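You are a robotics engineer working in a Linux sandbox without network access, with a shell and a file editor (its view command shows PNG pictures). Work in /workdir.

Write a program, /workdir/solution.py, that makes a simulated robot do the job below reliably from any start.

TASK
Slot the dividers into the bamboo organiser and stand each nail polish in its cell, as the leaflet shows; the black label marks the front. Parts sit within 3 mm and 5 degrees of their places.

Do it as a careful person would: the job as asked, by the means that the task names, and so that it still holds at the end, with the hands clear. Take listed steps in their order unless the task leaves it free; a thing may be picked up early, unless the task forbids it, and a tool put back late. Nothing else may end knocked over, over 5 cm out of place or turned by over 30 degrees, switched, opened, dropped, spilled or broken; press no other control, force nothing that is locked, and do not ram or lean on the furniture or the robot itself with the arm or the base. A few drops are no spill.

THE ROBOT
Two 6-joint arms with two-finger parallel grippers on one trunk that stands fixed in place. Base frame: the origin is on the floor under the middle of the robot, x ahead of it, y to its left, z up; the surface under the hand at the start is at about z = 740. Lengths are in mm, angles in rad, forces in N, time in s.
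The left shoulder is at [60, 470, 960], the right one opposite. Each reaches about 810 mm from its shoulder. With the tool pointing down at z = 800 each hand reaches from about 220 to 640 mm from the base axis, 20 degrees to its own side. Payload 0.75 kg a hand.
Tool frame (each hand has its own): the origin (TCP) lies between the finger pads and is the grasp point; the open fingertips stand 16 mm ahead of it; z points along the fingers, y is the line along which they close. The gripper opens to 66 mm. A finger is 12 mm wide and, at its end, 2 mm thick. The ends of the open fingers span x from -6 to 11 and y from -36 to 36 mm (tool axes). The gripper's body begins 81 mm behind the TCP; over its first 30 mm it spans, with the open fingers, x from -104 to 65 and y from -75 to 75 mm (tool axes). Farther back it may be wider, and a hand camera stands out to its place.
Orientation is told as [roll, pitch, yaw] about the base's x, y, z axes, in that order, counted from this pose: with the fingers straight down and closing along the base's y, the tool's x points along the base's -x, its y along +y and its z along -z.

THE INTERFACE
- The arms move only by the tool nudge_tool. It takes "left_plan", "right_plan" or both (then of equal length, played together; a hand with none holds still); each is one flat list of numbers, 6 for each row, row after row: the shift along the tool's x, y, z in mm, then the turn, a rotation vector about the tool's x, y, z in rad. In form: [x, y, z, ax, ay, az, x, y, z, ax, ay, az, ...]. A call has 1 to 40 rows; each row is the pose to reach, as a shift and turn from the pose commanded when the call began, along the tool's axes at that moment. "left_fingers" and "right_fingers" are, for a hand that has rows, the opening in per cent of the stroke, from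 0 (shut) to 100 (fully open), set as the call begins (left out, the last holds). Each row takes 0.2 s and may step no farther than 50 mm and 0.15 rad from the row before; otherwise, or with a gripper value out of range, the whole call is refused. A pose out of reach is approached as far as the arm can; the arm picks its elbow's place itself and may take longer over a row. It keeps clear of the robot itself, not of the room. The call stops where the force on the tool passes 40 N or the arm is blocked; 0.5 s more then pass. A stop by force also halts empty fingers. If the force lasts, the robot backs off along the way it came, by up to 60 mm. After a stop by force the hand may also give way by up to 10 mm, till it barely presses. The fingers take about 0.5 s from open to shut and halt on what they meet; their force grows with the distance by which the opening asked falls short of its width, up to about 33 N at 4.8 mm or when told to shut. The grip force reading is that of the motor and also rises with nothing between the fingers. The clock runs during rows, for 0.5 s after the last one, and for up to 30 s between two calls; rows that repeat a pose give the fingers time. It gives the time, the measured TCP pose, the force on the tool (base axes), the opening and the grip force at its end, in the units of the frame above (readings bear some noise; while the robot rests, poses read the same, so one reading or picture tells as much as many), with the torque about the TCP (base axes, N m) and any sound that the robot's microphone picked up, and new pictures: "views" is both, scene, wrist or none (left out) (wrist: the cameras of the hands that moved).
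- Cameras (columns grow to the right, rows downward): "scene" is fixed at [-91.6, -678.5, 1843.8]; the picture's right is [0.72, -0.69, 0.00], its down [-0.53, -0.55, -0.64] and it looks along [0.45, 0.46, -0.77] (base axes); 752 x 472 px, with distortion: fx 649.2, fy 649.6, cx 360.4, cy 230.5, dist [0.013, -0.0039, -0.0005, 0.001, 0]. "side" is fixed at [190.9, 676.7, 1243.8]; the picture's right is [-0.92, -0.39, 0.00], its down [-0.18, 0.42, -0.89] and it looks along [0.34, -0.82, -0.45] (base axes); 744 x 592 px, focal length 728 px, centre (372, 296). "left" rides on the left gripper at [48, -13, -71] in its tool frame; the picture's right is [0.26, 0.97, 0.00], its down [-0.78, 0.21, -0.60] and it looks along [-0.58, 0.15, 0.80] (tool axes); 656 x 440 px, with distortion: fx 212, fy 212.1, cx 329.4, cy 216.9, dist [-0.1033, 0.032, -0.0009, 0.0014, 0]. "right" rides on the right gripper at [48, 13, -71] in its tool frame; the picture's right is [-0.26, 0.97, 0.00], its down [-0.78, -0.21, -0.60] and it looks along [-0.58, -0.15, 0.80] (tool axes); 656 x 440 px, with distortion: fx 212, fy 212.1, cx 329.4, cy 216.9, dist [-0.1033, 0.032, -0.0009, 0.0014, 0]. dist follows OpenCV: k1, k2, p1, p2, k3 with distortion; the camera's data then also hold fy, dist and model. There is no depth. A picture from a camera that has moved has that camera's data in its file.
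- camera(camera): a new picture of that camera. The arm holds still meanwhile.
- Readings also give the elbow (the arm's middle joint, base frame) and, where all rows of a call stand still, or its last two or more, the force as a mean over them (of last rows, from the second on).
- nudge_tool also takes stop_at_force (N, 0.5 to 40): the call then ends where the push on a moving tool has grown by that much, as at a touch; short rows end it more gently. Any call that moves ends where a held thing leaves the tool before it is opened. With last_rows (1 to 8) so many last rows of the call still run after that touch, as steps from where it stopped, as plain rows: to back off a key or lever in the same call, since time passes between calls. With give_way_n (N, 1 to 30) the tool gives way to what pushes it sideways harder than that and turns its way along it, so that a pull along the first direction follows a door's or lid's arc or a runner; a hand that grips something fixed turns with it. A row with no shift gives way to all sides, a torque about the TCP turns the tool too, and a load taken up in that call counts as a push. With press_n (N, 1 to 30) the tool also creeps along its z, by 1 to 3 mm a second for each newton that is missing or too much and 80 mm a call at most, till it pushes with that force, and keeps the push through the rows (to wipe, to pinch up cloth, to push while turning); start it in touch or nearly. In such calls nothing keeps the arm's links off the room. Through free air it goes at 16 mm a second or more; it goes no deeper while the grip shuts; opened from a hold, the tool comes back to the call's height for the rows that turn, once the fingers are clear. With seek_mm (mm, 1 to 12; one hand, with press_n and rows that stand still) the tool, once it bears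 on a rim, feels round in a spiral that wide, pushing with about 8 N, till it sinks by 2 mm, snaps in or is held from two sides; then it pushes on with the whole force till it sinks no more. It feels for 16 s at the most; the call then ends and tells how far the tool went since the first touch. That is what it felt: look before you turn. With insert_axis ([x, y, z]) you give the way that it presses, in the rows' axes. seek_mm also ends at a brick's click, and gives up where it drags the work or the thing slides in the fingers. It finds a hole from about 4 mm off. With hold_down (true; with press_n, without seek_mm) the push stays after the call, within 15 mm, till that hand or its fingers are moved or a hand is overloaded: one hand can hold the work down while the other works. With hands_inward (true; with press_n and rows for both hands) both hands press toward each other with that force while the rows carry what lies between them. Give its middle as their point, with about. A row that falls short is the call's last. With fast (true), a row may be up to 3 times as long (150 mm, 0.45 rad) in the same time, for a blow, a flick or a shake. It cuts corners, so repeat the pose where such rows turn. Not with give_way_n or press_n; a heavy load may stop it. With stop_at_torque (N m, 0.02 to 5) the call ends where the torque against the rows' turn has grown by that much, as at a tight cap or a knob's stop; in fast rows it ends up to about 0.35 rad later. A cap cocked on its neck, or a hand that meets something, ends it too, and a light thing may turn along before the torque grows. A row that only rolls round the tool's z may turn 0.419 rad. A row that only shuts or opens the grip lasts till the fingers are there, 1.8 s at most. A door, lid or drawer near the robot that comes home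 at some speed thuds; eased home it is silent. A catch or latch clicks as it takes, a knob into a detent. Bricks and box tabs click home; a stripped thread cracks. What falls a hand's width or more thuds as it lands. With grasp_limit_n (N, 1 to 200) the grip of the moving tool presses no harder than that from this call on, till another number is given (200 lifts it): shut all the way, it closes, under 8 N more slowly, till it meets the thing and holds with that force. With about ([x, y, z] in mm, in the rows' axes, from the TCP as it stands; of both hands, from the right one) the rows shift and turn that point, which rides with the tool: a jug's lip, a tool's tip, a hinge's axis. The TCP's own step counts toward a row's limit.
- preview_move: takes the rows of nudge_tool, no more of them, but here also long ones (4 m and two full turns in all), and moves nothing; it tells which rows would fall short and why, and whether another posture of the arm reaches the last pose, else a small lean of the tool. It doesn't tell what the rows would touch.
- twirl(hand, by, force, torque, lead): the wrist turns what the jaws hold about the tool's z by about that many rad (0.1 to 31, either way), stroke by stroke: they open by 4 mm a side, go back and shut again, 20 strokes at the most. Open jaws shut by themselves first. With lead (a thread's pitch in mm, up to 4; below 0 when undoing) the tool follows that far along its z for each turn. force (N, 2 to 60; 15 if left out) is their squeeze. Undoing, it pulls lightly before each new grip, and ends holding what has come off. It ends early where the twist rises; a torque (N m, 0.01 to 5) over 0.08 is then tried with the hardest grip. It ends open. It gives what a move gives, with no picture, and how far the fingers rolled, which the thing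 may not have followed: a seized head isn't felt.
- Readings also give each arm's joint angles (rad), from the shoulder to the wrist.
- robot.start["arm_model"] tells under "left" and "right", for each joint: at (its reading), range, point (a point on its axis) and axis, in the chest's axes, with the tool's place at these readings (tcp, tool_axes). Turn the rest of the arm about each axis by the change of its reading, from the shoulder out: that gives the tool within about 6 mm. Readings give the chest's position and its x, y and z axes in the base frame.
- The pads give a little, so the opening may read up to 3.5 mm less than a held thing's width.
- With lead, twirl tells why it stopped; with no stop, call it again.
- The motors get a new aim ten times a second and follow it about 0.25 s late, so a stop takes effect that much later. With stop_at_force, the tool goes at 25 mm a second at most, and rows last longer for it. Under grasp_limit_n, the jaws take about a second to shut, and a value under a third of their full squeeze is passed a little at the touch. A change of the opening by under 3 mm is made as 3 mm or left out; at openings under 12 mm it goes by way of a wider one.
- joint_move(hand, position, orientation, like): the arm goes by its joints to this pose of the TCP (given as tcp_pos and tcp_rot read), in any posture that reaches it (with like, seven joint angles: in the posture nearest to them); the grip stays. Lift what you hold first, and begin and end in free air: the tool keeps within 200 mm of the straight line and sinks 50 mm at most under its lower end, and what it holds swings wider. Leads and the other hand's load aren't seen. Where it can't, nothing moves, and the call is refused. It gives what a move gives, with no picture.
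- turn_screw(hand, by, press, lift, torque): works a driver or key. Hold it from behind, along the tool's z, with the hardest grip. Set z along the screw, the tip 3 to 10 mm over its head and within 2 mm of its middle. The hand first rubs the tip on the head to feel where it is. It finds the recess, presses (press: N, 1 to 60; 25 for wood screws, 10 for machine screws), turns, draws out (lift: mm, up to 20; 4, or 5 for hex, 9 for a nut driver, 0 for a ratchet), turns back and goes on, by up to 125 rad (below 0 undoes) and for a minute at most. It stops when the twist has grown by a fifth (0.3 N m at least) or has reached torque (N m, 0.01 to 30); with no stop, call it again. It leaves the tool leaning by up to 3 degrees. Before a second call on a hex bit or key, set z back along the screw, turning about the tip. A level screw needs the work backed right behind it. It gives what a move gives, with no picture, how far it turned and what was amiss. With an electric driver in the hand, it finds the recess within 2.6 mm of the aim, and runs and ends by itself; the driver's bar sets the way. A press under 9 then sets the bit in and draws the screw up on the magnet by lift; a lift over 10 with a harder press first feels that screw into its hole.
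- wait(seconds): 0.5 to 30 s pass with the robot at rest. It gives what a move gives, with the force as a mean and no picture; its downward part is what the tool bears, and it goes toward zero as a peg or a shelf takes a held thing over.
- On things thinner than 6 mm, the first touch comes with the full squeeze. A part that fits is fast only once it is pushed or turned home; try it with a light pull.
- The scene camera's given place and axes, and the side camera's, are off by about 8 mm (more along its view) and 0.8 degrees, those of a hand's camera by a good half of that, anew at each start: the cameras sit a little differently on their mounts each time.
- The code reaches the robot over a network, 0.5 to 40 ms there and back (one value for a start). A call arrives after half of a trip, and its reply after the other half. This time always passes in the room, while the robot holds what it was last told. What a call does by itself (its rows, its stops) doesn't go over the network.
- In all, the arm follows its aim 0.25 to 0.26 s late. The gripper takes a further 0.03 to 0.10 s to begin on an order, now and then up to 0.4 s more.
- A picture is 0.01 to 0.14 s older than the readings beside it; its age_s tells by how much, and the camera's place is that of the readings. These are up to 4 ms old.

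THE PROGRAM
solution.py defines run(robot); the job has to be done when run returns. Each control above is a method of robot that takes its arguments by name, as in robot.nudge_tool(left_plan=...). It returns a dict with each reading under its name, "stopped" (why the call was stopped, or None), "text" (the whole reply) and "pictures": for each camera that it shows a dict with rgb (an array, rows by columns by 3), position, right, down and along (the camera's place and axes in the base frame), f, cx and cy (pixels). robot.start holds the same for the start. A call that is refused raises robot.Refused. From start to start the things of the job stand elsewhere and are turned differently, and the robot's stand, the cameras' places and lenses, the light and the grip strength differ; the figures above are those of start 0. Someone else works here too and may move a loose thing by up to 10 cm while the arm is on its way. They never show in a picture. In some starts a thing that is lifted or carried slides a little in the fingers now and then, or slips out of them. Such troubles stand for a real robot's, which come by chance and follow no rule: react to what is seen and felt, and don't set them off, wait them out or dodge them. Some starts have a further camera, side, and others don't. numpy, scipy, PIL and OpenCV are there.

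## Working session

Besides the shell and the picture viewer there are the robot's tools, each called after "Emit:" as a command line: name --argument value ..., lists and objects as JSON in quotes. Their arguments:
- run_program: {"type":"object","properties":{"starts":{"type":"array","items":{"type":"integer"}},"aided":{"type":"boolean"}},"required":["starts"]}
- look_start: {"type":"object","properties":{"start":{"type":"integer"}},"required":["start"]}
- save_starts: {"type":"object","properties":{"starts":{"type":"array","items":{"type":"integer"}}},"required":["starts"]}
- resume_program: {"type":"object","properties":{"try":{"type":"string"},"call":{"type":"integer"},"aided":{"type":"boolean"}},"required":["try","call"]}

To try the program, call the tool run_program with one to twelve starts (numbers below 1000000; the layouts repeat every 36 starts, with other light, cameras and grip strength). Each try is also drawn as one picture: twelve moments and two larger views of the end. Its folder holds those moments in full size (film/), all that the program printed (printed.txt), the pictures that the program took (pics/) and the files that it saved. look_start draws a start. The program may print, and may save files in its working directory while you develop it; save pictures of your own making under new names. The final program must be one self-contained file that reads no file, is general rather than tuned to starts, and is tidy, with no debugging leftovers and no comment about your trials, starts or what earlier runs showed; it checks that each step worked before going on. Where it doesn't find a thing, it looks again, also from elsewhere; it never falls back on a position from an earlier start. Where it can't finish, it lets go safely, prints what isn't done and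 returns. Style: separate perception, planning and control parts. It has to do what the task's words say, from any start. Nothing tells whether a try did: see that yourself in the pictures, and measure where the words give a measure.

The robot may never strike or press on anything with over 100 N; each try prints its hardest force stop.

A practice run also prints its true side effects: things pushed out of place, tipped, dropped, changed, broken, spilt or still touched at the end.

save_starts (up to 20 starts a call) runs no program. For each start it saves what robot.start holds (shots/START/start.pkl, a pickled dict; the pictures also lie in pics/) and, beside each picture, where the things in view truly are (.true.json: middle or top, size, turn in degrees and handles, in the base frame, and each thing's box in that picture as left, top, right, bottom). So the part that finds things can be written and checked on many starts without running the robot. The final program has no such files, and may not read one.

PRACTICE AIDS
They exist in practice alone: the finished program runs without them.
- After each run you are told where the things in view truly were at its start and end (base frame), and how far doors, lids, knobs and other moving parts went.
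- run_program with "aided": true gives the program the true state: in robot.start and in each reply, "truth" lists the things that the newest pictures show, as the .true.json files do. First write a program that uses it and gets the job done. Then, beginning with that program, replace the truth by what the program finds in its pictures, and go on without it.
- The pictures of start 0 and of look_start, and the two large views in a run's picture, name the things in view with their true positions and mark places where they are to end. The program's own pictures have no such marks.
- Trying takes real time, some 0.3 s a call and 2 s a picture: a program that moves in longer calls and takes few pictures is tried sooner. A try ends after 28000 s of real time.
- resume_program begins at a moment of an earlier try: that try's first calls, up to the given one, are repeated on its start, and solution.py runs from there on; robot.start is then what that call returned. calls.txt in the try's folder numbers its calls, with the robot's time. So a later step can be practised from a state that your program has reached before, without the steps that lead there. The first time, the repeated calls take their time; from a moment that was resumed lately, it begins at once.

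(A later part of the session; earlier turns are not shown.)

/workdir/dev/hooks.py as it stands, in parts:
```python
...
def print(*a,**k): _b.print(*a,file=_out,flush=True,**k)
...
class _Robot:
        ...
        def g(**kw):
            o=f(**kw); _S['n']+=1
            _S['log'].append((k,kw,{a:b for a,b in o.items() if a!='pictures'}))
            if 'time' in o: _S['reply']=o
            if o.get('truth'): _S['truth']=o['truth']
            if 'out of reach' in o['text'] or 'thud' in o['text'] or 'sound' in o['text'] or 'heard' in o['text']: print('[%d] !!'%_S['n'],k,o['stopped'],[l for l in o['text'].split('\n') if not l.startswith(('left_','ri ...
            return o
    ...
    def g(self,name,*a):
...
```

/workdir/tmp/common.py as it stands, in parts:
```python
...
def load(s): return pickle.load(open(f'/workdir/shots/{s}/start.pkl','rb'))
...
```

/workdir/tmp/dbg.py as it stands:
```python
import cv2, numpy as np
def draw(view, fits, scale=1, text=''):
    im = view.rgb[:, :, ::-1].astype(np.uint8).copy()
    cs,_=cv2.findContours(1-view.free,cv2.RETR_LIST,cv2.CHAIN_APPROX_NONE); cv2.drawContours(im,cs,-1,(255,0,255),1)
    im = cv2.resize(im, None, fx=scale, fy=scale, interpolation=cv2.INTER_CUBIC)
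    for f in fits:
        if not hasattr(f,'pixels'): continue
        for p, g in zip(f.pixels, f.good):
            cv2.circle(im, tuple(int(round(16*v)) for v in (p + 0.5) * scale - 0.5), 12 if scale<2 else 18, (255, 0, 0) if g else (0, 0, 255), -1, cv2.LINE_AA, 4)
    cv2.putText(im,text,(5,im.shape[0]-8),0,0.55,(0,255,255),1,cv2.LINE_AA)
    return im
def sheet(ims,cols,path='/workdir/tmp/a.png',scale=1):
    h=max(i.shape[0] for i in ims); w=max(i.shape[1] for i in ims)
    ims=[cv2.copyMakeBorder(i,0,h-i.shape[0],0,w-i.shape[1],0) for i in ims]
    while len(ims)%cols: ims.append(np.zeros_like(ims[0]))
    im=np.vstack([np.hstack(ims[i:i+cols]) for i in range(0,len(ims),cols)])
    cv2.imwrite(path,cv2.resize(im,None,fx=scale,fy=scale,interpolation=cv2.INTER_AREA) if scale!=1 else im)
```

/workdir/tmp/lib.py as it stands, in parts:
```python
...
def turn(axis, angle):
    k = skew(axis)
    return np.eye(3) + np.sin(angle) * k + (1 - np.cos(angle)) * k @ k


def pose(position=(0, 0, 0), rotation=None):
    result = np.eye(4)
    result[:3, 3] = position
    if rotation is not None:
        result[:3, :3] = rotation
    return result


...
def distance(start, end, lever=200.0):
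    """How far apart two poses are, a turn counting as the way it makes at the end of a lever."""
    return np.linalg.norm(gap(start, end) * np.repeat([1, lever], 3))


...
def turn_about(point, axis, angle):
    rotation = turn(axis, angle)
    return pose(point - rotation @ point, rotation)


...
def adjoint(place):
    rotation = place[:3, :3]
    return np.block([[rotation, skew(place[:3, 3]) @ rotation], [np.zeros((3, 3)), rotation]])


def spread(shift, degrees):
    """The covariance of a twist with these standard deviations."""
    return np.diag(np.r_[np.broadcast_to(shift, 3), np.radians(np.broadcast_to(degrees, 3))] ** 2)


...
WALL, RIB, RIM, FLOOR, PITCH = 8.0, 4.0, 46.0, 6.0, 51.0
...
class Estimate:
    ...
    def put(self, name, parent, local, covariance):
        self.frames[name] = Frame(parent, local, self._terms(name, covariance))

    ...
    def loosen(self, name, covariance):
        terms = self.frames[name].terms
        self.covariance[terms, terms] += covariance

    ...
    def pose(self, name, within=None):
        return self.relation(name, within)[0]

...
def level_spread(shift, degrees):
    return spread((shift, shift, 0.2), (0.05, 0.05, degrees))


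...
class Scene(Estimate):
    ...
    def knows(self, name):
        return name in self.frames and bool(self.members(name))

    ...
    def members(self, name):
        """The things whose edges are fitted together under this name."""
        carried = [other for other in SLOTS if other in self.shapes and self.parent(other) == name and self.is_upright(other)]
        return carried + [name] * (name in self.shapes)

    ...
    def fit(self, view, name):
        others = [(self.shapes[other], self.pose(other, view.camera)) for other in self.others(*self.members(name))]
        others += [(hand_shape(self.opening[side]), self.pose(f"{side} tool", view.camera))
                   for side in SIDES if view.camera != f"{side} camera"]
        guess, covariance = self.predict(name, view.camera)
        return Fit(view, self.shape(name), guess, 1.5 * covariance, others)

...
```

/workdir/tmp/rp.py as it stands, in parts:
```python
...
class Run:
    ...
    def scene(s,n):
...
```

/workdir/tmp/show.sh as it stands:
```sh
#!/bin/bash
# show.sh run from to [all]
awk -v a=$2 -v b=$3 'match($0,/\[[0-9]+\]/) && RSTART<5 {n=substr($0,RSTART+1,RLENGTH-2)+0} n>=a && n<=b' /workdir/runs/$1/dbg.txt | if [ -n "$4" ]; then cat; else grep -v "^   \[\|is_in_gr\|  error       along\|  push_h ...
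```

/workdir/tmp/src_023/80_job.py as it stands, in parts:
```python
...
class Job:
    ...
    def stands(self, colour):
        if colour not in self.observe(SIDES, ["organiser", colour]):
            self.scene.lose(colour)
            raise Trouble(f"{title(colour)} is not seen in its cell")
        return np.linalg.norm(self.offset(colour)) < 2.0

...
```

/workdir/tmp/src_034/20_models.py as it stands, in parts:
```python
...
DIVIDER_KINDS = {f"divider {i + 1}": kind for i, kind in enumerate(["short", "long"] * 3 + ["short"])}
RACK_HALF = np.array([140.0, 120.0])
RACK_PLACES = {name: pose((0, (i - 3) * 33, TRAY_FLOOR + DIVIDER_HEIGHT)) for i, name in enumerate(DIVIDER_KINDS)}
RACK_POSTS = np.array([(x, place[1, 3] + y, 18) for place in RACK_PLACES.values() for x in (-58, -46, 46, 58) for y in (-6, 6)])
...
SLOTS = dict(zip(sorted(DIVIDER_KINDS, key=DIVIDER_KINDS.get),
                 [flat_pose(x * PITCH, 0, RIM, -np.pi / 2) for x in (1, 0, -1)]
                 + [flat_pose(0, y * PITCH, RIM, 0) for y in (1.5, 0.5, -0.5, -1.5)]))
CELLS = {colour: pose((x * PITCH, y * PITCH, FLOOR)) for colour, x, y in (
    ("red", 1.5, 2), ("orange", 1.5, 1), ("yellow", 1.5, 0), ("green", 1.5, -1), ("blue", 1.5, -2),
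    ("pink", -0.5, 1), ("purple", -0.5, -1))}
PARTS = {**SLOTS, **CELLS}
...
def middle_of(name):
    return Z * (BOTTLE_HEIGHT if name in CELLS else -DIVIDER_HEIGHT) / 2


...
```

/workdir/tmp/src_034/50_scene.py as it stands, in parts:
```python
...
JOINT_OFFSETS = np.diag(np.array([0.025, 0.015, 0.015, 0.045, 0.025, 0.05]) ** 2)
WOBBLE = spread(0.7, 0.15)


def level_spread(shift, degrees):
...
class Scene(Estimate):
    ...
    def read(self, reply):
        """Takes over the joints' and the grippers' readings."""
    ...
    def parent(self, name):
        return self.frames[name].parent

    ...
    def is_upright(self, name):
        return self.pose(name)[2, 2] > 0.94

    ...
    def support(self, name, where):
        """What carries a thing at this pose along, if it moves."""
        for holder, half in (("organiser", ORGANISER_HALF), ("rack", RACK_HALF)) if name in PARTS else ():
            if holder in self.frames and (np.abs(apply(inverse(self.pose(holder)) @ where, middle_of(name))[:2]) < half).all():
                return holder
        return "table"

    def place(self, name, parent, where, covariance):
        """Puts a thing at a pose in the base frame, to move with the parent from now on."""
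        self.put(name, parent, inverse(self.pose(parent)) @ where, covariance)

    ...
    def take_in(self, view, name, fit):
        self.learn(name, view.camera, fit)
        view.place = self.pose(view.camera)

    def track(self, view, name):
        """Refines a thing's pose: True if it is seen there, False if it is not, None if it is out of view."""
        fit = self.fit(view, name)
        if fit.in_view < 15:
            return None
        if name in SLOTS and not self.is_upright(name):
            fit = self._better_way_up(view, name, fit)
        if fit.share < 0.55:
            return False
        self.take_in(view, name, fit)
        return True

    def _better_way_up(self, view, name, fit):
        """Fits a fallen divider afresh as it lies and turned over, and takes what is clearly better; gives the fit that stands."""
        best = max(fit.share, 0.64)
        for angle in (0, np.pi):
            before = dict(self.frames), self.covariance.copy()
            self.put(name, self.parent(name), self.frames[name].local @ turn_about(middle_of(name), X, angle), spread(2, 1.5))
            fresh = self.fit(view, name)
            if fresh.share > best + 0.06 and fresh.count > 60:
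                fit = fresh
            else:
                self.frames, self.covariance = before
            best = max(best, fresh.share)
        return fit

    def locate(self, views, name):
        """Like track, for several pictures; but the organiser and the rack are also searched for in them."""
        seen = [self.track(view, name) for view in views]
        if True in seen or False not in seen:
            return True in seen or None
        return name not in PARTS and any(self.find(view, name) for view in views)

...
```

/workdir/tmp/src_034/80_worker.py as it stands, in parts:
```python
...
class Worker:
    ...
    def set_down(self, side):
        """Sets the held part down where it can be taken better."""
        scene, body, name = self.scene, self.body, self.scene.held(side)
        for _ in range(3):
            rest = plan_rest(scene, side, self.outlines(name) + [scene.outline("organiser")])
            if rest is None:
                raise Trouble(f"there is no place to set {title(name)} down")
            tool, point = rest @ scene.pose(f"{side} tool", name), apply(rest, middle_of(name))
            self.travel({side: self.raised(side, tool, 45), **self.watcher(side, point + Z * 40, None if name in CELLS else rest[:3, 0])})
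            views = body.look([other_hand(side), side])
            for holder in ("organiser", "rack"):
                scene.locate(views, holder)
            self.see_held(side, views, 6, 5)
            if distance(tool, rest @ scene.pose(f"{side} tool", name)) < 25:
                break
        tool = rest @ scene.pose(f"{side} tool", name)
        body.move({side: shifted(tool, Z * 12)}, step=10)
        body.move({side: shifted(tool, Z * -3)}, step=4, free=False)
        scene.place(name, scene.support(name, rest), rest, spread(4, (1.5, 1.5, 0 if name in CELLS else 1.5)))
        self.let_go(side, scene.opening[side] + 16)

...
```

```bash
cd /workdir && grep -n "INJECT\|TROUBLE" runs/036_start126/dbg.txt | head -24; tmp/show.sh 036_start126 400 440 all | grep -v "is_in_gr" | cut -c1-190
```

```text
12:[11] INJECTED SHIFT ['organiser', -90, -20, -20]
23:[28] INJECTED SHIFT ['rack', -85, -30, -20]
69:[69] INJECTED SHIFT ['organiser', 51, 0, 0]
73:[73] TROUBLE the organiser has been moved
148:[129] INJECTED SHIFT ['rack', 0, 33, 0]
221:[195] INJECTED SHIFT ['organiser', 0, 51, 0]
232:[205] TROUBLE short divider 5 does not find its first groove
244:[216] TROUBLE short divider 5 does not find its first groove
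254:[227] TROUBLE the organiser has been moved
269:[240] TROUBLE short divider 5 cannot be brought to its place as it is held
367:[307] INJECTED SHIFT ['red', -64, 0, 0]
370:[309] TROUBLE the red bottle is not where it was
402:[357] INJECTED SHIFT ['tray', 0, -90, 0]
405:[359] TROUBLE the yellow bottle is not where it was
428:[390] TROUBLE the green bottle is not where it was
440:[405] INJECTED SHIFT ['organiser', 0, 51, 0]
446:[411] TROUBLE the green bottle is not over its cell
453:[417] TROUBLE the green bottle is not over its cell
460:[423] TROUBLE the green bottle is not over its cell
467:[429] TROUBLE the green bottle is not over its cell
476:[436] TROUBLE the green bottle cannot be brought to its place as it is held
480:[439] TROUBLE the green bottle is not where it was
497:[461] TROUBLE the green bottle is not over its cell
504:[467] TROUBLE the green bottle is not over its cell
   [400] right: gren 0.74/121 s1.3 pure 0.00/0 s-1.0 
   [402] right: gren 0.78/143 s0.8 pure 0.00/0 s-1.0 
[405] t=750 put_bottle green
[405] INJECTED SHIFT ['organiser', 0, 51, 0]
   [407] left : orgr 0.82/792 s0.9 
   [410] left : orgr 0.83/796 s0.5 
   [411] right: orgr 0.60/1071 s1.2 
   [410] left : gren 0.91/34 s0.9 | gren true-est [ 4.9 53.1 -1.3] tilt 4
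   [411] right: gren 0.95/95 s1.2 | gren true-est [ 4.6 51.8 -1.2] tilt 4
[411] TROUBLE the green bottle is not over its cell
[411] t=759 put_bottle green
   [413] left : orgr 0.82/804 s0.8 
   [416] left : orgr 0.82/770 s0.4 
   [417] right: orgr 0.59/980 s0.9 
   [416] left : gren 0.76/38 s1.2 | gren true-est [ 4.9 52.2 -2.5] tilt 7
   [417] right: gren 0.86/102 s2.1 | gren true-est [ 5.4 52.8 -0.8] tilt 7
[417] TROUBLE the green bottle is not over its cell
[417] t=764 put_bottle green
   [419] left : orgr 0.83/786 s0.7 
   [422] left : orgr 0.83/762 s0.6 
   [423] right: orgr 0.58/892 s1.1 
   [422] left : gren 0.71/41 s0.9 | gren true-est [ 4.8 52.5 -1.6] tilt 5
   [423] right: gren 0.80/102 s1.8 | gren true-est [ 4.5 52.1 -0.7] tilt 5
[423] TROUBLE the green bottle is not over its cell
[423] t=770 put_bottle green
   [425] left : orgr 0.84/784 s0.5 
   [428] left : orgr 0.83/772 s0.4 
   [429] right: orgr 0.57/809 s1.0 
   [428] left : gren 0.75/40 s1.1 | gren true-est [ 4.  52.3 -1.7] tilt 6
   [429] right: gren 0.77/109 s1.0 | gren true-est [ 4.2 52.6 -1.2] tilt 6
[429] TROUBLE the green bottle is not over its cell
[429] t=775 set_down right
      rest [ 456. -477.  739.] z-axis [-0.02  0.02  1.  ] x-axis [1.   0.09 0.02]
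   [431] left : orgr 0.00/20 s0.0 
   [432] right: orgr 0.57/502 s1.1 
   [431] left : rack 0.00/0 s-1.0 
   [432] right: rack 0.00/0 s-1.0 
   [431] left : gren 0.00/0 s-1.0 
   [432] right: gren 0.95/108 s0.6 
[436] TROUBLE the green bottle cannot be brought to its place as it is held
[437] t=795 take green
      grip green [ 456. -477.  739.] z-axis [-0.02  0.02  1.  ] x-axis [1.   0.09 0.02] open 44 width 18 crowd 0 held [ 0.  0. 69.] tilt 20
   [439] right: gren 0.12/115 s1.4 
[439] TROUBLE the green bottle is not where it was
[440] t=805 seek green
```

```bash
cd /workdir && cat > tmp/t55.py <<'E'
# true pose against its rivals one period away
from rp import *
import time
out=[]
for name in sys.argv[2:]:
    R=Run(name); t0=time.time()
    for n in R.order[8::3]:
        sc,v=R.scene(n)
        for thing,steps in (('organiser',[PITCH*X,-PITCH*X,PITCH*Y,-PITCH*Y]),('rack',[33*Y,-33*Y])):
            if not sc.knows(thing): continue
            sc.loosen(thing,level_spread(1,0.3)); f=sc.fit(v,thing)
            if f.in_view<15: continue
            local=sc.frames[thing].local; row=[(f.share,f.count,f.in_view)]
            for s in [0*X]+steps:
                before=dict(sc.frames),sc.covariance.copy()
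                sc.put(thing,'table',local@pose(s),level_spread(4,1.5)); g=sc.fit(v,thing); row.append((g.share,g.count,g.in_view))
                sc.frames,sc.covariance=before
            out.append((name,n,v.camera,thing,len(sc.members(thing)),row))
    print(name,time.time()-t0,flush=True)
pickle.dump(out,open(sys.argv[1],'wb'))
E
cd tmp; (OMP_NUM_THREADS=1 python t55.py r1.pkl 035_start108 035_start109 035_start110 031_start7 & OMP_NUM_THREADS=1 python t55.py r2.pkl 035_start113 035_start121 035_start138 031_start31; wait)
python - <<'E'
import pickle,numpy as np
D=pickle.load(open('r1.pkl','rb'))+pickle.load(open('r2.pkl','rb'))
for thing in ('organiser','rack'):
    d=[x for x in D if x[3]==thing]; A=np.array([x[5] for x in d])
    print(thing,len(d),'true share pct',np.percentile(A[:,0,0],[1,5,25,50,75]).round(2),'fresh',np.percentile(A[:,1,0],[1,5,25,50,75]).round(2))
    riv=A[:,2:]; print(' rival share pct',np.percentile(riv[...,0].max(1),[5,25,50,75,95,99]).round(2))
    lead=A[:,0,0][:,None]-riv[...,0]; print(' lead pct',np.percentile(lead.min(1),[0,1,5,10,25,50]).round(2))
    for x,l in zip(d,lead.min(1)):
        if l<0.03: print('   ',x[:5],[(round(a,2),b) for a,b,c in x[5]])
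E
```

```text
035_start113 52.12806797027588
035_start108 69.33660864830017
035_start121 63.08974862098694
035_start109 54.13267993927002
035_start138 68.6171202659607
035_start110 70.5708155632019
031_start31 61.333829164505005
031_start7 71.00643992424011
organiser 322 true share pct [0.73 0.76 0.84 0.89 0.93] fresh [0.72 0.76 0.84 0.89 0.93]
 rival share pct [0.53 0.65 0.77 0.86 0.93 1.  ]
 lead pct [-0.1  -0.03 -0.    0.    0.03  0.11]
    ('035_start108', 67, 'left camera', 'organiser', 1) [(0.86, 321), (0.86, 321), (0.21, 76), (0.23, 46), (0.72, 288), (0.86, 321)]
    ('035_start108', 98, 'left camera', 'organiser', 2) [(0.86, 503), (0.87, 508), (0.47, 235), (0.35, 166), (0.86, 506), (0.77, 491)]
    ('035_start108', 116, 'left camera', 'organiser', 3) [(0.9, 781), (0.9, 783), (0.7, 482), (0.5, 359), (0.88, 771), (0.81, 739)]
    ('035_start108', 129, 'left camera', 'organiser', 3) [(0.88, 638), (0.88, 637), (0.72, 349), (0.53, 343), (0.88, 637), (0.77, 580)]
    ('035_start108', 137, 'left camera', 'organiser', 4) [(0.95, 889), (0.95, 889), (0.93, 934), (0.84, 607), (0.55, 616), (0.73, 520)]
    ('035_start108', 141, 'right camera', 'organiser', 4) [(0.91, 702), (0.91, 703), (0.6, 418), (0.9, 653), (0.67, 322), (0.53, 547)]
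    ('035_start108', 195, 'left camera', 'organiser', 5) [(0.88, 1132), (0.88, 1133), (0.59, 558), (0.87, 1101), (0.57, 636), (0.63, 736)]
    ('035_start108', 227, 'left camera', 'organiser', 6) [(0.88, 1100), (0.88, 1102), (0.62, 581), (0.87, 1109), (0.58, 613), (0.57, 760)]
    ('035_start108', 258, 'left camera', 'organiser', 7) [(0.85, 1021), (0.85, 1020), (0.63, 545), (0.84, 1024), (0.68, 637), (0.53, 711)]
    ('035_start108', 310, 'right camera', 'organiser', 8) [(1.0, 51), (1.0, 52), (0.98, 52), (0.91, 39), (0.0, 0), (0.04, 5)]
    ('035_start108', 382, 'right camera', 'organiser', 8) [(0.93, 1443), (0.93, 1441), (0.73, 1159), (0.9, 1117), (0.73, 1184), (0.85, 1115)]
    ('035_start109', 53, 'left camera', 'organiser', 1) [(0.89, 317), (0.9, 320), (0.31, 110), (0.42, 100), (0.8, 294), (0.89, 317)]
    ('035_start109', 105, 'left camera', 'organiser', 3) [(0.73, 522), (0.71, 505), (0.57, 298), (0.47, 321), (0.72, 510), (0.71, 518)]
    ('035_start109', 137, 'left camera', 'organiser', 4) [(0.89, 956), (0.9, 966), (0.66, 617), (0.87, 852), (0.58, 656), (0.74, 661)]
    ('035_start109', 155, 'left camera', 'organiser', 5) [(0.93, 1321), (0.94, 1322), (0.78, 858), (0.92, 1276), (0.55, 734), (0.59, 741)]
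    ('035_start109', 170, 'left camera', 'organiser', 6) [(0.93, 1438), (0.93, 1435), (0.77, 949), (0.91, 1410), (0.6, 904), (0.64, 914)]
    ('035_start109', 189, 'left camera', 'organiser', 6) [(0.89, 1141), (0.89, 1139), (0.63, 633), (0.88, 1136), (0.59, 616), (0.61, 849)]
    ('035_start109', 221, 'left camera', 'organiser', 7) [(0.92, 1001), (0.92, 1001), (0.63, 554), (0.92, 1005), (0.63, 547), (0.57, 728)]
    ('035_start109', 254, 'right camera', 'organiser', 8) [(1.0, 40), (1.0, 40), (0.1, 17), (0.0, 0), (0.88, 35), (1.0, 40)]
    ('035_start109', 273, 'right camera', 'organiser', 8) [(1.0, 53), (0.94, 50), (0.71, 48), (0.65, 24), (1.0, 10), (0.27, 32)]
    ('035_start109', 282, 'right camera', 'organiser', 8) [(0.91, 1018), (0.92, 1021), (0.69, 1032), (0.8, 534), (0.76, 919), (0.9, 753)]
    ('035_start110', 41, 'left camera', 'organiser', 1) [(0.8, 280), (0.78, 277), (0.13, 48), (0.28, 52), (0.73, 277), (0.79, 277)]
    ('035_start110', 75, 'left camera', 'organiser', 2) [(0.79, 434), (0.79, 431), (0.47, 228), (0.3, 122), (0.8, 434), (0.76, 430)]
    ('035_start110', 160, 'left camera', 'organiser', 3) [(0.86, 716), (0.86, 716), (0.66, 470), (0.54, 332), (0.85, 709), (0.79, 689)]
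    ('035_start110', 193, 'left camera', 'organiser', 4) [(0.95, 884), (0.95, 884), (0.68, 516), (0.92, 827), (0.57, 570), (0.8, 608)]
    ('035_start110', 225, 'left camera', 'organiser', 5) [(0.95, 1234), (0.95, 1235), (0.74, 728), (0.95, 1248), (0.58, 742), (0.64, 718)]
    ('035_start110', 255, 'left camera', 'organiser', 6) [(0.93, 1093), (0.93, 1094), (0.62, 549), (0.92, 1099), (0.62, 627), (0.69, 836)]
    ('035_start110', 287, 'left camera', 'organiser', 7) [(0.92, 1012), (0.92, 1008), (0.65, 525), (0.93, 1042), (0.69, 598), (0.68, 803)]
    ('035_start110', 301, 'right camera', 'organiser', 8) [(0.82, 27), (0.82, 27), (0.05, 10), (0.0, 0), (0.4, 23), (0.92, 12)]
    ('031_start7', 43, 'left camera', 'organiser', 1) [(0.91, 305), (0.93, 310), (0.19, 66), (0.38, 49), (0.8, 292), (0.91, 304)]
    ('031_start7', 75, 'left camera', 'organiser', 2) [(0.87, 500), (0.87, 498), (0.44, 219), (0.35, 130), (0.84, 492), (0.86, 498)]
    ('031_start7', 93, 'left camera', 'organiser', 3) [(0.86, 769), (0.87, 773), (0.65, 460), (0.47, 364), (0.85, 764), (0.88, 776)]
    ('031_start7', 106, 'left camera', 'organiser', 3) [(0.85, 591), (0.84, 588), (0.56, 284), (0.52, 335), (0.85, 592), (0.84, 588)]
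    ('031_start7', 139, 'left camera', 'organiser', 5) [(0.95, 1303), (0.95, 1304), (0.72, 854), (0.92, 1177), (0.62, 910), (0.69, 797)]
    ('031_start7', 158, 'left camera', 'organiser', 5) [(0.91, 1204), (0.91, 1206), (0.7, 729), (0.91, 1175), (0.58, 720), (0.7, 784)]
    ('031_start7', 190, 'left camera', 'organiser', 6) [(0.9, 1225), (0.9, 1225), (0.66, 726), (0.9, 1218), (0.61, 662), (0.65, 848)]
    ('031_start7', 208, 'left camera', 'organiser', 7) [(0.92, 1341), (0.92, 1340), (0.82, 1080), (0.9, 1223), (0.64, 818), (0.6, 915)]
    ('031_start7', 223, 'left camera', 'organiser', 8) [(0.93, 1508), (0.92, 1505), (0.75, 1138), (0.92, 1456), (0.67, 961), (0.68, 1196)]
    ('031_start7', 375, 'right camera', 'organiser', 8) [(0.84, 1309), (0.84, 1313), (0.7, 1076), (0.76, 990), (0.69, 1181), (0.84, 1080)]
    ('031_start7', 385, 'right camera', 'organiser', 8) [(0.92, 61), (0.97, 64), (0.12, 36), (0.0, 0), (0.55, 59), (1.0, 39)]
    ('035_start113', 44, 'left camera', 'organiser', 1) [(0.84, 261), (0.85, 263), (0.21, 67), (0.32, 45), (0.83, 263), (0.83, 258)]
    ('035_start113', 76, 'left camera', 'organiser', 2) [(0.85, 429), (0.86, 432), (0.5, 199), (0.37, 137), (0.86, 435), (0.83, 428)]
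    ('035_start113', 94, 'left camera', 'organiser', 3) [(0.78, 634), (0.78, 632), (0.74, 461), (0.47, 339), (0.78, 635), (0.79, 641)]
    ('035_start113', 109, 'left camera', 'organiser', 4) [(0.75, 749), (0.76, 751), (0.57, 554), (0.52, 480), (0.76, 723), (0.68, 725)]
    ('035_start113', 128, 'left camera', 'organiser', 4) [(0.86, 828), (0.86, 829), (0.69, 542), (0.85, 785), (0.55, 556), (0.76, 611)]
    ('035_start113', 160, 'left camera', 'organiser', 5) [(0.83, 914), (0.84, 917), (0.61, 514), (0.83, 914), (0.63, 623), (0.61, 619)]
    ('035_start113', 178, 'left camera', 'organiser', 6) [(0.87, 1211), (0.87, 1205), (0.74, 802), (0.86, 1200), (0.64, 770), (0.61, 819)]
    ('035_start113', 193, 'left camera', 'organiser', 7) [(0.92, 1450), (0.91, 1445), (0.69, 829), (0.89, 1418), (0.69, 954), (0.64, 1004)]
    ('035_start113', 212, 'left camera', 'organiser', 7) [(0.89, 909), (0.88, 906), (0.67, 577), (0.89, 904), (0.62, 483), (0.61, 750)]
    ('035_start113', 254, 'right camera', 'organiser', 8) [(0.98, 43), (1.0, 43), (0.11, 19), (0.0, 0), (1.0, 43), (1.0, 44)]
    ('035_start121', 41, 'left camera', 'organiser', 1) [(0.86, 331), (0.88, 336), (0.13, 52), (0.2, 44), (0.72, 306), (0.87, 333)]
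    ('035_start121', 75, 'left camera', 'organiser', 2) [(0.85, 474), (0.85, 477), (0.37, 163), (0.26, 121), (0.85, 476), (0.8, 460)]
    ('035_start121', 107, 'left camera', 'organiser', 3) [(0.79, 507), (0.79, 506), (0.57, 253), (0.54, 328), (0.79, 505), (0.79, 505)]
    ('035_start121', 134, 'right camera', 'organiser', 4) [(0.8, 449), (0.79, 449), (0.55, 299), (0.55, 308), (0.68, 428), (0.77, 396)]
    ('035_start121', 140, 'left camera', 'organiser', 5) [(0.92, 1160), (0.92, 1159), (0.73, 803), (0.91, 1090), (0.54, 704), (0.59, 625)]
    ('035_start121', 159, 'left camera', 'organiser', 5) [(0.87, 1071), (0.87, 1076), (0.64, 603), (0.84, 1018), (0.58, 596), (0.59, 683)]
    ('035_start121', 191, 'left camera', 'organiser', 6) [(0.84, 968), (0.84, 965), (0.56, 505), (0.82, 962), (0.59, 519), (0.55, 699)]
    ('035_start121', 209, 'left camera', 'organiser', 7) [(0.9, 1162), (0.9, 1158), (0.75, 839), (0.91, 1155), (0.61, 659), (0.59, 799)]
    ('035_start121', 224, 'left camera', 'organiser', 8) [(0.9, 1438), (0.9, 1443), (0.71, 940), (0.91, 1442), (0.77, 1048), (0.68, 1162)]
    ('035_start121', 260, 'right camera', 'organiser', 8) [(0.9, 496), (0.9, 493), (0.54, 485), (0.81, 211), (0.46, 454), (0.93, 120)]
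    ('035_start121', 279, 'right camera', 'organiser', 8) [(1.0, 43), (1.0, 43), (0.04, 12), (0.0, 0), (0.83, 45), (1.0, 36)]
    ('035_start121', 358, 'right camera', 'organiser', 8) [(1.0, 51), (1.0, 51), (0.04, 15), (0.0, 0), (0.91, 43), (1.0, 45)]
    ('035_start138', 75, 'left camera', 'organiser', 2) [(0.85, 520), (0.85, 519), (0.43, 220), (0.28, 134), (0.83, 517), (0.84, 523)]
    ('035_start138', 107, 'left camera', 'organiser', 3) [(0.83, 598), (0.83, 598), (0.66, 340), (0.48, 335), (0.83, 595), (0.82, 591)]
    ('035_start138', 159, 'left camera', 'organiser', 5) [(0.93, 1256), (0.93, 1254), (0.69, 749), (0.92, 1196), (0.58, 713), (0.68, 814)]
    ('035_start138', 191, 'left camera', 'organiser', 6) [(0.93, 1233), (0.93, 1233), (0.67, 744), (0.93, 1233), (0.62, 668), (0.62, 849)]
    ('035_start138', 209, 'left camera', 'organiser', 7) [(0.93, 1330), (0.93, 1331), (0.76, 890), (0.92, 1301), (0.67, 803), (0.54, 869)]
    ('035_start138', 224, 'left camera', 'organiser', 8) [(0.93, 1598), (0.94, 1600), (0.74, 953), (0.93, 1606), (0.64, 1022), (0.58, 1086)]
    ('035_start138', 282, 'left camera', 'organiser', 8) [(0.92, 758), (0.92, 758), (0.61, 521), (0.64, 551), (0.89, 658), (0.73, 593)]
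    ('031_start31', 57, 'left camera', 'organiser', 1) [(0.88, 275), (0.87, 276), (0.2, 70), (0.36, 42), (0.76, 262), (0.88, 277)]
    ('031_start31', 89, 'left camera', 'organiser', 2) [(0.81, 426), (0.82, 428), (0.46, 210), (0.38, 133), (0.81, 426), (0.8, 426)]
    ('031_start31', 107, 'left camera', 'organiser', 3) [(0.86, 737), (0.86, 739), (0.72, 493), (0.5, 361), (0.85, 735), (0.86, 724)]
    ('031_start31', 128, 'left camera', 'organiser', 4) [(0.95, 731), (0.95, 732), (0.91, 735), (0.93, 568), (0.56, 537), (0.67, 314)]
    ('031_start31', 137, 'right camera', 'organiser', 4) [(0.82, 748), (0.83, 753), (0.67, 556), (0.83, 714), (0.73, 473), (0.51, 585)]
    ('031_start31', 155, 'left camera', 'organiser', 4) [(0.76, 661), (0.76, 664), (0.59, 437), (0.74, 615), (0.49, 507), (0.71, 475)]
    ('031_start31', 187, 'left camera', 'organiser', 5) [(0.78, 797), (0.78, 799), (0.63, 501), (0.78, 801), (0.58, 566), (0.68, 561)]
    ('031_start31', 205, 'left camera', 'organiser', 6) [(0.86, 1254), (0.86, 1253), (0.69, 777), (0.86, 1251), (0.62, 789), (0.64, 870)]
    ('031_start31', 220, 'left camera', 'organiser', 7) [(0.89, 1556), (0.89, 1556), (0.73, 1009), (0.88, 1495), (0.69, 1010), (0.6, 1001)]
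    ('031_start31', 239, 'left camera', 'organiser', 7) [(0.92, 1037), (0.92, 1033), (0.65, 601), (0.91, 1031), (0.71, 576), (0.61, 794)]
    ('031_start31', 297, 'right camera', 'organiser', 8) [(0.94, 17), (1.0, 18), (0.94, 17), (1.0, 18), (0.0, 0), (0.0, 0)]
rack 135 true share pct [0.61 0.68 0.78 0.88 0.92] fresh [0.59 0.7  0.78 0.88 0.92]
 rival share pct [0.19 0.43 0.65 0.75 0.89 0.94]
 lead pct [-0.07 -0.05 -0.04 -0.    0.05  0.2 ]
    ('035_start108', 74, 'right camera', 'rack', 6) [(0.69, 153), (0.67, 147), (0.52, 99), (0.69, 160)]
    ('035_start108', 170, 'right camera', 'rack', 3) [(0.91, 344), (0.92, 347), (0.89, 329), (0.89, 340)]
    ('035_start108', 203, 'right camera', 'rack', 2) [(0.9, 185), (0.94, 190), (0.94, 191), (0.75, 156)]
    ('035_start108', 222, 'right camera', 'rack', 1) [(0.94, 97), (0.96, 99), (0.92, 94), (0.69, 72)]
    ('035_start109', 197, 'right camera', 'rack', 1) [(0.96, 90), (0.96, 90), (0.96, 89), (0.81, 78)]
    ('035_start110', 155, 'right camera', 'rack', 4) [(0.75, 367), (0.74, 364), (0.61, 280), (0.79, 393)]
    ('035_start110', 169, 'right camera', 'rack', 4) [(0.75, 361), (0.77, 365), (0.63, 284), (0.81, 396)]
    ('035_start110', 231, 'right camera', 'rack', 2) [(0.8, 119), (0.8, 120), (0.77, 114), (0.66, 103)]
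    ('031_start7', 36, 'right camera', 'rack', 6) [(0.7, 329), (0.74, 346), (0.75, 350), (0.74, 358)]
    ('031_start7', 51, 'right camera', 'rack', 6) [(0.72, 343), (0.7, 333), (0.53, 227), (0.73, 354)]
    ('031_start7', 102, 'right camera', 'rack', 4) [(0.78, 316), (0.82, 335), (0.63, 228), (0.75, 321)]
    ('035_start113', 37, 'right camera', 'rack', 6) [(0.73, 352), (0.74, 359), (0.7, 333), (0.69, 341)]
    ('035_start113', 52, 'right camera', 'rack', 6) [(0.72, 349), (0.71, 350), (0.46, 209), (0.72, 359)]
    ('035_start113', 71, 'right camera', 'rack', 5) [(0.69, 306), (0.69, 305), (0.44, 175), (0.7, 311)]
    ('035_start113', 103, 'right camera', 'rack', 4) [(0.77, 314), (0.78, 318), (0.58, 210), (0.75, 312)]
    ('035_start113', 193, 'left camera', 'rack', 1) [(0.83, 20), (0.8, 20), (0.88, 7), (0.0, 0)]
    ('035_start121', 186, 'right camera', 'rack', 1) [(0.96, 86), (0.96, 86), (0.94, 84), (0.72, 66)]
    ('035_start138', 50, 'right camera', 'rack', 6) [(0.54, 214), (0.59, 238), (0.43, 159), (0.55, 228)]
    ('035_start138', 102, 'right camera', 'rack', 4) [(0.77, 246), (0.79, 252), (0.61, 177), (0.74, 244)]
    ('035_start138', 167, 'right camera', 'rack', 2) [(0.77, 106), (0.79, 108), (0.78, 104), (0.68, 94)]
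    ('031_start31', 50, 'right camera', 'rack', 6) [(0.71, 220), (0.74, 227), (0.62, 165), (0.78, 245)]
    ('031_start31', 65, 'right camera', 'rack', 6) [(0.72, 246), (0.74, 254), (0.51, 163), (0.76, 264)]
    ('031_start31', 84, 'right camera', 'rack', 5) [(0.75, 174), (0.71, 164), (0.56, 125), (0.73, 168)]
    ('031_start31', 116, 'right camera', 'rack', 4) [(0.77, 208), (0.76, 207), (0.7, 159), (0.82, 226)]
```

```bash
cd /workdir && cat > tmp/ed.py <<'E'
def sub(f,a,b):
    f='/workdir/src/'+f; t=open(f).read(); assert t.count(a)==1,(f,a,t.count(a)); open(f,'w').write(t.replace(a,b))
E
cd tmp && python - <<'E'
from ed import sub
sub('50_scene.py','''        if name in SLOTS and not self.is_upright(name):
            fit = self._better_way_up(view, name, fit)
        if fit.share < 0.55:
''','''        fit = self._reconsider(view, name, fit)
        if fit.share < 0.55:
''')
sub('50_scene.py','''    def _better_way_up(self, view, name, fit):
        """Fits a fallen divider afresh as it lies and turned over, and takes what is clearly better; gives the fit that stands."""
        best = max(fit.share, 0.64)
        for angle in (0, np.pi):
            before = dict(self.frames), self.covariance.copy()
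            self.put(name, self.parent(name), self.frames[name].local @ turn_about(middle_of(name), X, angle), spread(2, 1.5))
            fresh = self.fit(view, name)
            if fresh.share > best + 0.06 and fresh.count > 60:
                fit = fresh
''','''    def _reconsider(self, view, name, fit):
        """A fallen divider may lie the other way up, and a grid be mistaken by one step. Gives the fit that stands."""
        if name in SLOTS and not self.is_upright(name):
            return self._best_rival(view, name, fit, [turn_about(middle_of(name), X, a) for a in (0, np.pi)], spread(2, 1.5), 0.06)
        if name in GRID_STEPS and 0.55 <= fit.share < 0.8:
            steps = [pose(way * step) for step in GRID_STEPS[name] for way in (-1, 1)]
            return self._best_rival(view, name, fit, steps, level_spread(12, 4), 0.1)
        return fit

    def _best_rival(self, view, name, fit, changes, covariance, lead):
        """Fits a thing afresh at some changes of its pose, and moves it to one whose share leads by so much."""
        local, best = self.frames[name].local, max(fit.share, 0.64)
        for change in changes:
            before = dict(self.frames), self.covariance.copy()
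            self.put(name, self.parent(name), local @ change, covariance)
            fresh = self.fit(view, name)
            if fresh.share > best + lead and fresh.count > max(fit.count, 60):
                fit = fresh
''')
sub('50_scene.py','''        self.take_in(view, name, fit)
        self.lost.discard(name)''','''        self.take_in(view, name, fit if name in PARTS else self._reconsider(view, name, fit))
        self.lost.discard(name)''')
sub('50_scene.py','''WOBBLE = spread(0.7, 0.15)
''','''WOBBLE = spread(0.7, 0.15)
GRID_STEPS = {"organiser": (PITCH * X, PITCH * Y), "rack": (LANE * Y, 2 * LANE * Y)}
''')
sub('20_models.py','RACK_HALF = np.array([140.0, 120.0])','RACK_HALF, LANE = np.array([140.0, 120.0]), 33.0')
sub('20_models.py','(i - 3) * 33,','(i - 3) * LANE,')
sub('80_worker.py','''        scene.place(name, scene.support(name, rest), rest, spread(4, (1.5, 1.5, 0 if name in CELLS else 1.5)))
''','''        own_axes = adjoint(pose(rotation=rest[:3, :3].T))
        scene.place(name, scene.support(name, rest), rest, own_axes @ spread((4, 4, 1), (1, 1, 1.5)) @ own_axes.T)
''')
E
cd .. && python build.py lib && cd tmp && cat > t56.py <<'E'
# false switches in normal views; recovery from beliefs that are one step off, or anywhere within 10 cm
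from rp import *
import time, collections
rng=np.random.default_rng(1); C=collections.Counter()
for name in sys.argv[1:]:
    R=Run(name); t0=time.time()
    for n in R.order[9::3]:
        sc,v=R.scene(n); place=v.place
        for thing in ('organiser','rack'):
            sc,v=R.scene(n); sc.loosen(thing,level_spread(1,0.3)); P=sc.pose(thing)
            r=sc.track(v,thing)
            if r is None: continue
            d=distance(P,sc.pose(thing),0); C[thing,'normal',r,d>15]+=1
            if d>15: print('false',name,n,thing,d)
            if not r or sc.fit(v,thing).count<150: continue
            P=sc.pose(thing)
            for kind in ('step','any'):
                sc,v=R.scene(n); f=sc.frames[thing]
                a=rng.uniform(0,7); s=GRID_STEPS[thing][rng.integers(2)]*rng.choice([-1,1]) if kind=='step' else rng.uniform(30,100)*np.array([np.cos(a),np.sin(a),0])
                f.local=f.local@pose(s,turn(Z,0 if kind=='step' else rng.uniform(-.3,.3))); sc.loosen(thing,level_spread(1,0.3))
                r=sc.locate([v],thing); C[thing,kind,r,'right' if distance(P,sc.pose(thing),100)<12 else 'wrong']+=1
for k in sorted(C,key=str): print(k,C[k])
E
(OMP_NUM_THREADS=1 python t56.py 035_start108 035_start109 031_start7 > o1.txt & OMP_NUM_THREADS=1 python t56.py 035_start113 035_start138 031_start31 > o2.txt; wait); cat o1.txt o2.txt
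```

```text
Still running in the background as job /tmp/bash_jobs.1000/2781313deeef (pid 12585).
```

```bash
cat /tmp/bash_jobs.1000/2781313deeef/stdout /tmp/bash_jobs.1000/2781313deeef/stderr
```

```text
('organiser', 'any', False, 'wrong') 14
('organiser', 'any', True, 'right') 89
('organiser', 'any', True, 'wrong') 10
('organiser', 'normal', True, np.False_) 120
('organiser', 'step', False, 'wrong') 5
('organiser', 'step', True, 'right') 87
('organiser', 'step', True, 'wrong') 21
('rack', 'any', False, 'wrong') 3
('rack', 'any', True, 'right') 34
('rack', 'normal', False, np.False_) 1
('rack', 'normal', True, np.False_) 49
('rack', 'step', False, 'wrong') 1
('rack', 'step', True, 'right') 34
('rack', 'step', True, 'wrong') 2
('organiser', 'any', False, 'wrong') 17
('organiser', 'any', True, 'right') 92
('organiser', 'any', True, 'wrong') 9
('organiser', 'normal', True, np.False_) 119
('organiser', 'step', False, 'wrong') 5
('organiser', 'step', True, 'right') 85
('organiser', 'step', True, 'wrong') 28
('rack', 'any', False, 'wrong') 1
('rack', 'any', True, 'right') 32
('rack', 'any', True, 'wrong') 2
('rack', 'normal', True, np.False_) 51
('rack', 'step', False, 'wrong') 1
('rack', 'step', None, 'wrong') 1
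('rack', 'step', True, 'right') 29
('rack', 'step', True, 'wrong') 4
```

```bash
cd /workdir && cat > tmp/lint.py <<'E'
import ast,re,collections
t=open('/workdir/tmp/lib.py').read(); tree=ast.parse(t)
loads=collections.Counter()
for n in ast.walk(tree):
    if isinstance(n,ast.Name) and isinstance(n.ctx,ast.Load): loads[n.id]+=1
    if isinstance(n,ast.Attribute) and isinstance(n.ctx,ast.Load): loads[n.attr]+=1
for n in ast.walk(tree):
    if isinstance(n,(ast.FunctionDef,ast.ClassDef)) and not loads[n.name] and not n.name.startswith('__'): print('unused def',n.name)
    if isinstance(n,ast.Name) and isinstance(n.ctx,ast.Store) and not loads[n.id] and n.id!='_': print('unused name',n.id,n.lineno)
    if isinstance(n,ast.Attribute) and isinstance(n.ctx,ast.Store) and not loads[n.attr]: print('unused attr',n.attr,n.lineno)
    if isinstance(n,ast.FunctionDef):
        l={m.id for m in ast.walk(n) if isinstance(m,ast.Name) and isinstance(m.ctx,ast.Load)}
        for a in n.args.args:
            if a.arg not in l and a.arg!='self': print('unused arg',n.name,a.arg)
        for m in ast.walk(n):
            if isinstance(m,ast.Name) and isinstance(m.ctx,ast.Store) and m.id not in l and m.id!='_': print('unused local',n.name,m.id)
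L=[len(l) for l in t.split('\n')]
print(len(L),'lines; longer than 120/130/140:',[sum(x>k for x in L) for k in (120,130,140)])
for i,l in enumerate(t.split('\n')):
    if len(l)>132: print(i+1,len(l),l.strip()[:60])
E
python tmp/lint.py
```

```text
unused def run
unused arg effect place
2345 lines; longer than 120/130/140: [86, 26, 2]
734 137 filled, spilt = (np.mean([view.sample(view.project(apply(inv
777 142 sunk = np.maximum(TABLE + 1 - cloud[..., 2].min(1), 0) / 50 
1121 133 on_top = [] if new else [where for where in propose_bottles(
1142 134 return [(place @ turn_about(middle_of(name), X, angle), cova
1217 137 boxes = np.vstack([hand_shape(opening).boxes for opening in 
1272 137 They right the divider about its bottom edge as they shut. I
1276 141 return place @ turn_about(-Z * DIVIDER_HEIGHT, X, -slant) @ 
1359 137 options = [(cost + 25 * sum(np.linalg.norm(grip.tool[:3, 3] 
1393 137 costs = np.abs(np.linalg.norm(spots[:, :2, 3] - chain.should
1462 134 return strain(chain, np.where(away[..., None, None], places,
1608 133 """Joint readings for a series of tool poses. Those out of r
1758 135 poses[side] = [place for start, end in zip(corners, corners[
1988 138 self.travel({side: self.raised(side, tool, 45), **self.watch
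2067 135 return path[:count], {side: Grip(scene.pose("organiser") @ h
2123 139 return self.scene.pose("organiser") @ slot @ entry_pose(DIVI
2130 139 if not serves(DIVIDER_KINDS[name], scene.pose("left tool", n
```

```bash
cd /workdir && awk 'length>128 {print FILENAME": "$0}' src/*.py; grep -n "surprise" src/*.py
```

```text
src/10_geometry.py:         """Poses on a straight line, closer at its ends. Where turning evenly would wring the wrist, they turn as the joints do."""
src/10_geometry.py:         if swing < 1.2 or all(map(self.is_easy, poses)) and np.abs(np.diff([first, *map(self.posture, poses)], axis=0)).max() < 0.5:
src/20_models.py:         return self.rows[(facing > np.where(kind == CUT, 0.2, 0.03)) & ((kind != OUTLINE) | (outer_facing < 0.02)) | (kind == DARK)]
src/20_models.py:                 outline.edge(radial * start[0] + Z * start[1], radial * end[0] + Z * end[1], 0 * Z, radial * out + Z * up, PAINT)
src/30_vision.py:     filled, spilt = (np.mean([view.sample(view.project(apply(inverse(view.place), feet + offset)), image) for offset in offsets], axis=0)
src/30_vision.py:     angles = random.uniform(-np.pi, np.pi, places.shape) * (1, 0.08, 1) - np.outer(random.random(len(places)) < 0.2, Y) * np.pi / 2
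src/30_vision.py:         sunk = np.maximum(TABLE + 1 - cloud[..., 2].min(1), 0) / 50 + 2 * np.isfinite(solid.query(cloud, distance_upper_bound=2.5)[0]).mean(1)
src/50_scene.py:             return self._best_rival(view, name, fit, [turn_about(middle_of(name), X, a) for a in (0, np.pi)], spread(2, 1.5), 0.06)
src/50_scene.py:             on_top = [] if new else [where for where in propose_bottles(view, name, RIM) if self.support(name, where) == "organiser"]
src/50_scene.py:         """Poses, with covariances, that a rough pose of a part may stand for: also standing quite upright or lying quite flat."""
src/50_scene.py:         return [(place @ turn_about(middle_of(name), X, angle), covariance) for place, covariance in variants for angle in (0, np.pi)]
src/60_planning.py:     boxes = np.vstack([hand_shape(opening).boxes for opening in np.linspace(grip.opening if grip.rise else grip.width, grip.opening, 3)])
src/60_planning.py:     They right the divider about its bottom edge as they shut. If it lies flat, one finger first goes under its top edge and raises that.
src/60_planning.py:     return place @ turn_about(-Z * DIVIDER_HEIGHT, X, -slant) @ pose(-10 * np.sin(slant) * Y), DIVIDER_OPENING + 62 * abs(np.sin(slant)), 0.0
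src/60_planning.py:     options = [(cost + 25 * sum(np.linalg.norm(grip.tool[:3, 3] - tool[:3, 3]) < 20 for tool in failed), grip) for cost, grip in options]
src/60_planning.py:         normals = np.broadcast_to(unit((np.roll(outline, 1, 0) - outline)[:, ::-1] * (1, -1)), places.shape[:-2] + outline.shape)
src/60_planning.py:     costs = np.abs(np.linalg.norm(spots[:, :2, 3] - chain.shoulder[:2], axis=1) - 430) / 10 + np.maximum(50 - room, 0) / 2 + 45 * awkward
src/60_planning.py:         rests.append((cheapest(chain, face_grips(chain, DIVIDER_KINDS[name], place, slot), obstacles, TABLE + FLOOR)[0] / 2, place))
src/65_places.py:     return strain(chain, np.where(away[..., None, None], places, places @ HALF_TURN) @ top_grip(*best_hold(kind, tilt)), DIVIDER_LIFT)
src/65_places.py:         strains = [[bottle_strain(chains["right"], (places @ cell)[..., :3, 3], tilt) for tilt in TILTS] for cell in CELLS.values()]
src/65_places.py:     """The tool's pose for the free hand's camera to look at a point from its own side, and well across a line there; or None."""
src/70_control.py:         """Joint readings for a series of tool poses. Those out of reach are bridged, as are those that would roll the wrist over."""
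src/70_control.py:             poses[side] = [place for start, end in zip(corners, corners[1:]) for place in self.arms[side].chain.line(start, end, step)]
src/80_worker.py:             for view in self.tour(side, stations if len(stations) > 1 else [lookout_pose(side, *lookout) for lookout in LOOKOUTS]):
src/80_worker.py:         return TABLE + clear - min((points @ tool[2, :3]).min() for tool in scene.chains[side].line(self.body.tool(side), goal, 60))
src/80_worker.py:                 if distance(before, scene.pose(name)) > 15 or any(distance(body.tool(side), goals[side]) > 150 for side in goals):
src/80_worker.py:             self.travel({side: self.raised(side, tool, 45), **self.watcher(side, point + Z * 40, None if name in CELLS else rest[:3, 0])})
src/90_job.py:             return path[:count], {side: Grip(scene.pose("organiser") @ hold, WALL_OPENING, WALL + RIB) for side, hold in holds.items()}
src/90_job.py:         return self.scene.pose("organiser") @ slot @ entry_pose(DIVIDER_KINDS[name], inset, near, far) @ self.scene.pose("left tool", name)
src/90_job.py:             tools = np.array([self.entry(name, slot, *spot) for spot in ((INSET, 0, SLOPE), (0, -DIVIDER_HEIGHT, -DIVIDER_HEIGHT))])
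src/90_job.py:             if not serves(DIVIDER_KINDS[name], scene.pose("left tool", name)) or strain(scene.chains["left"], tools, 0, slack=6).max() > 0:
src/30_vision.py:213:        self.surprise = float(np.linalg.norm(moved))
src/70_control.py:101:            surprise = np.clip(lags[joint] - self.lag[way][joint], -0.02, 0.02)
src/70_control.py:103:                self.lag[way][joint] += 0.7 * surprise
src/70_control.py:104:                self.lag[-way][joint] += 0.2 * surprise
src/70_control.py:105:            elif surprise * way < 0:
src/70_control.py:106:                self.lag[way][joint] += surprise
```

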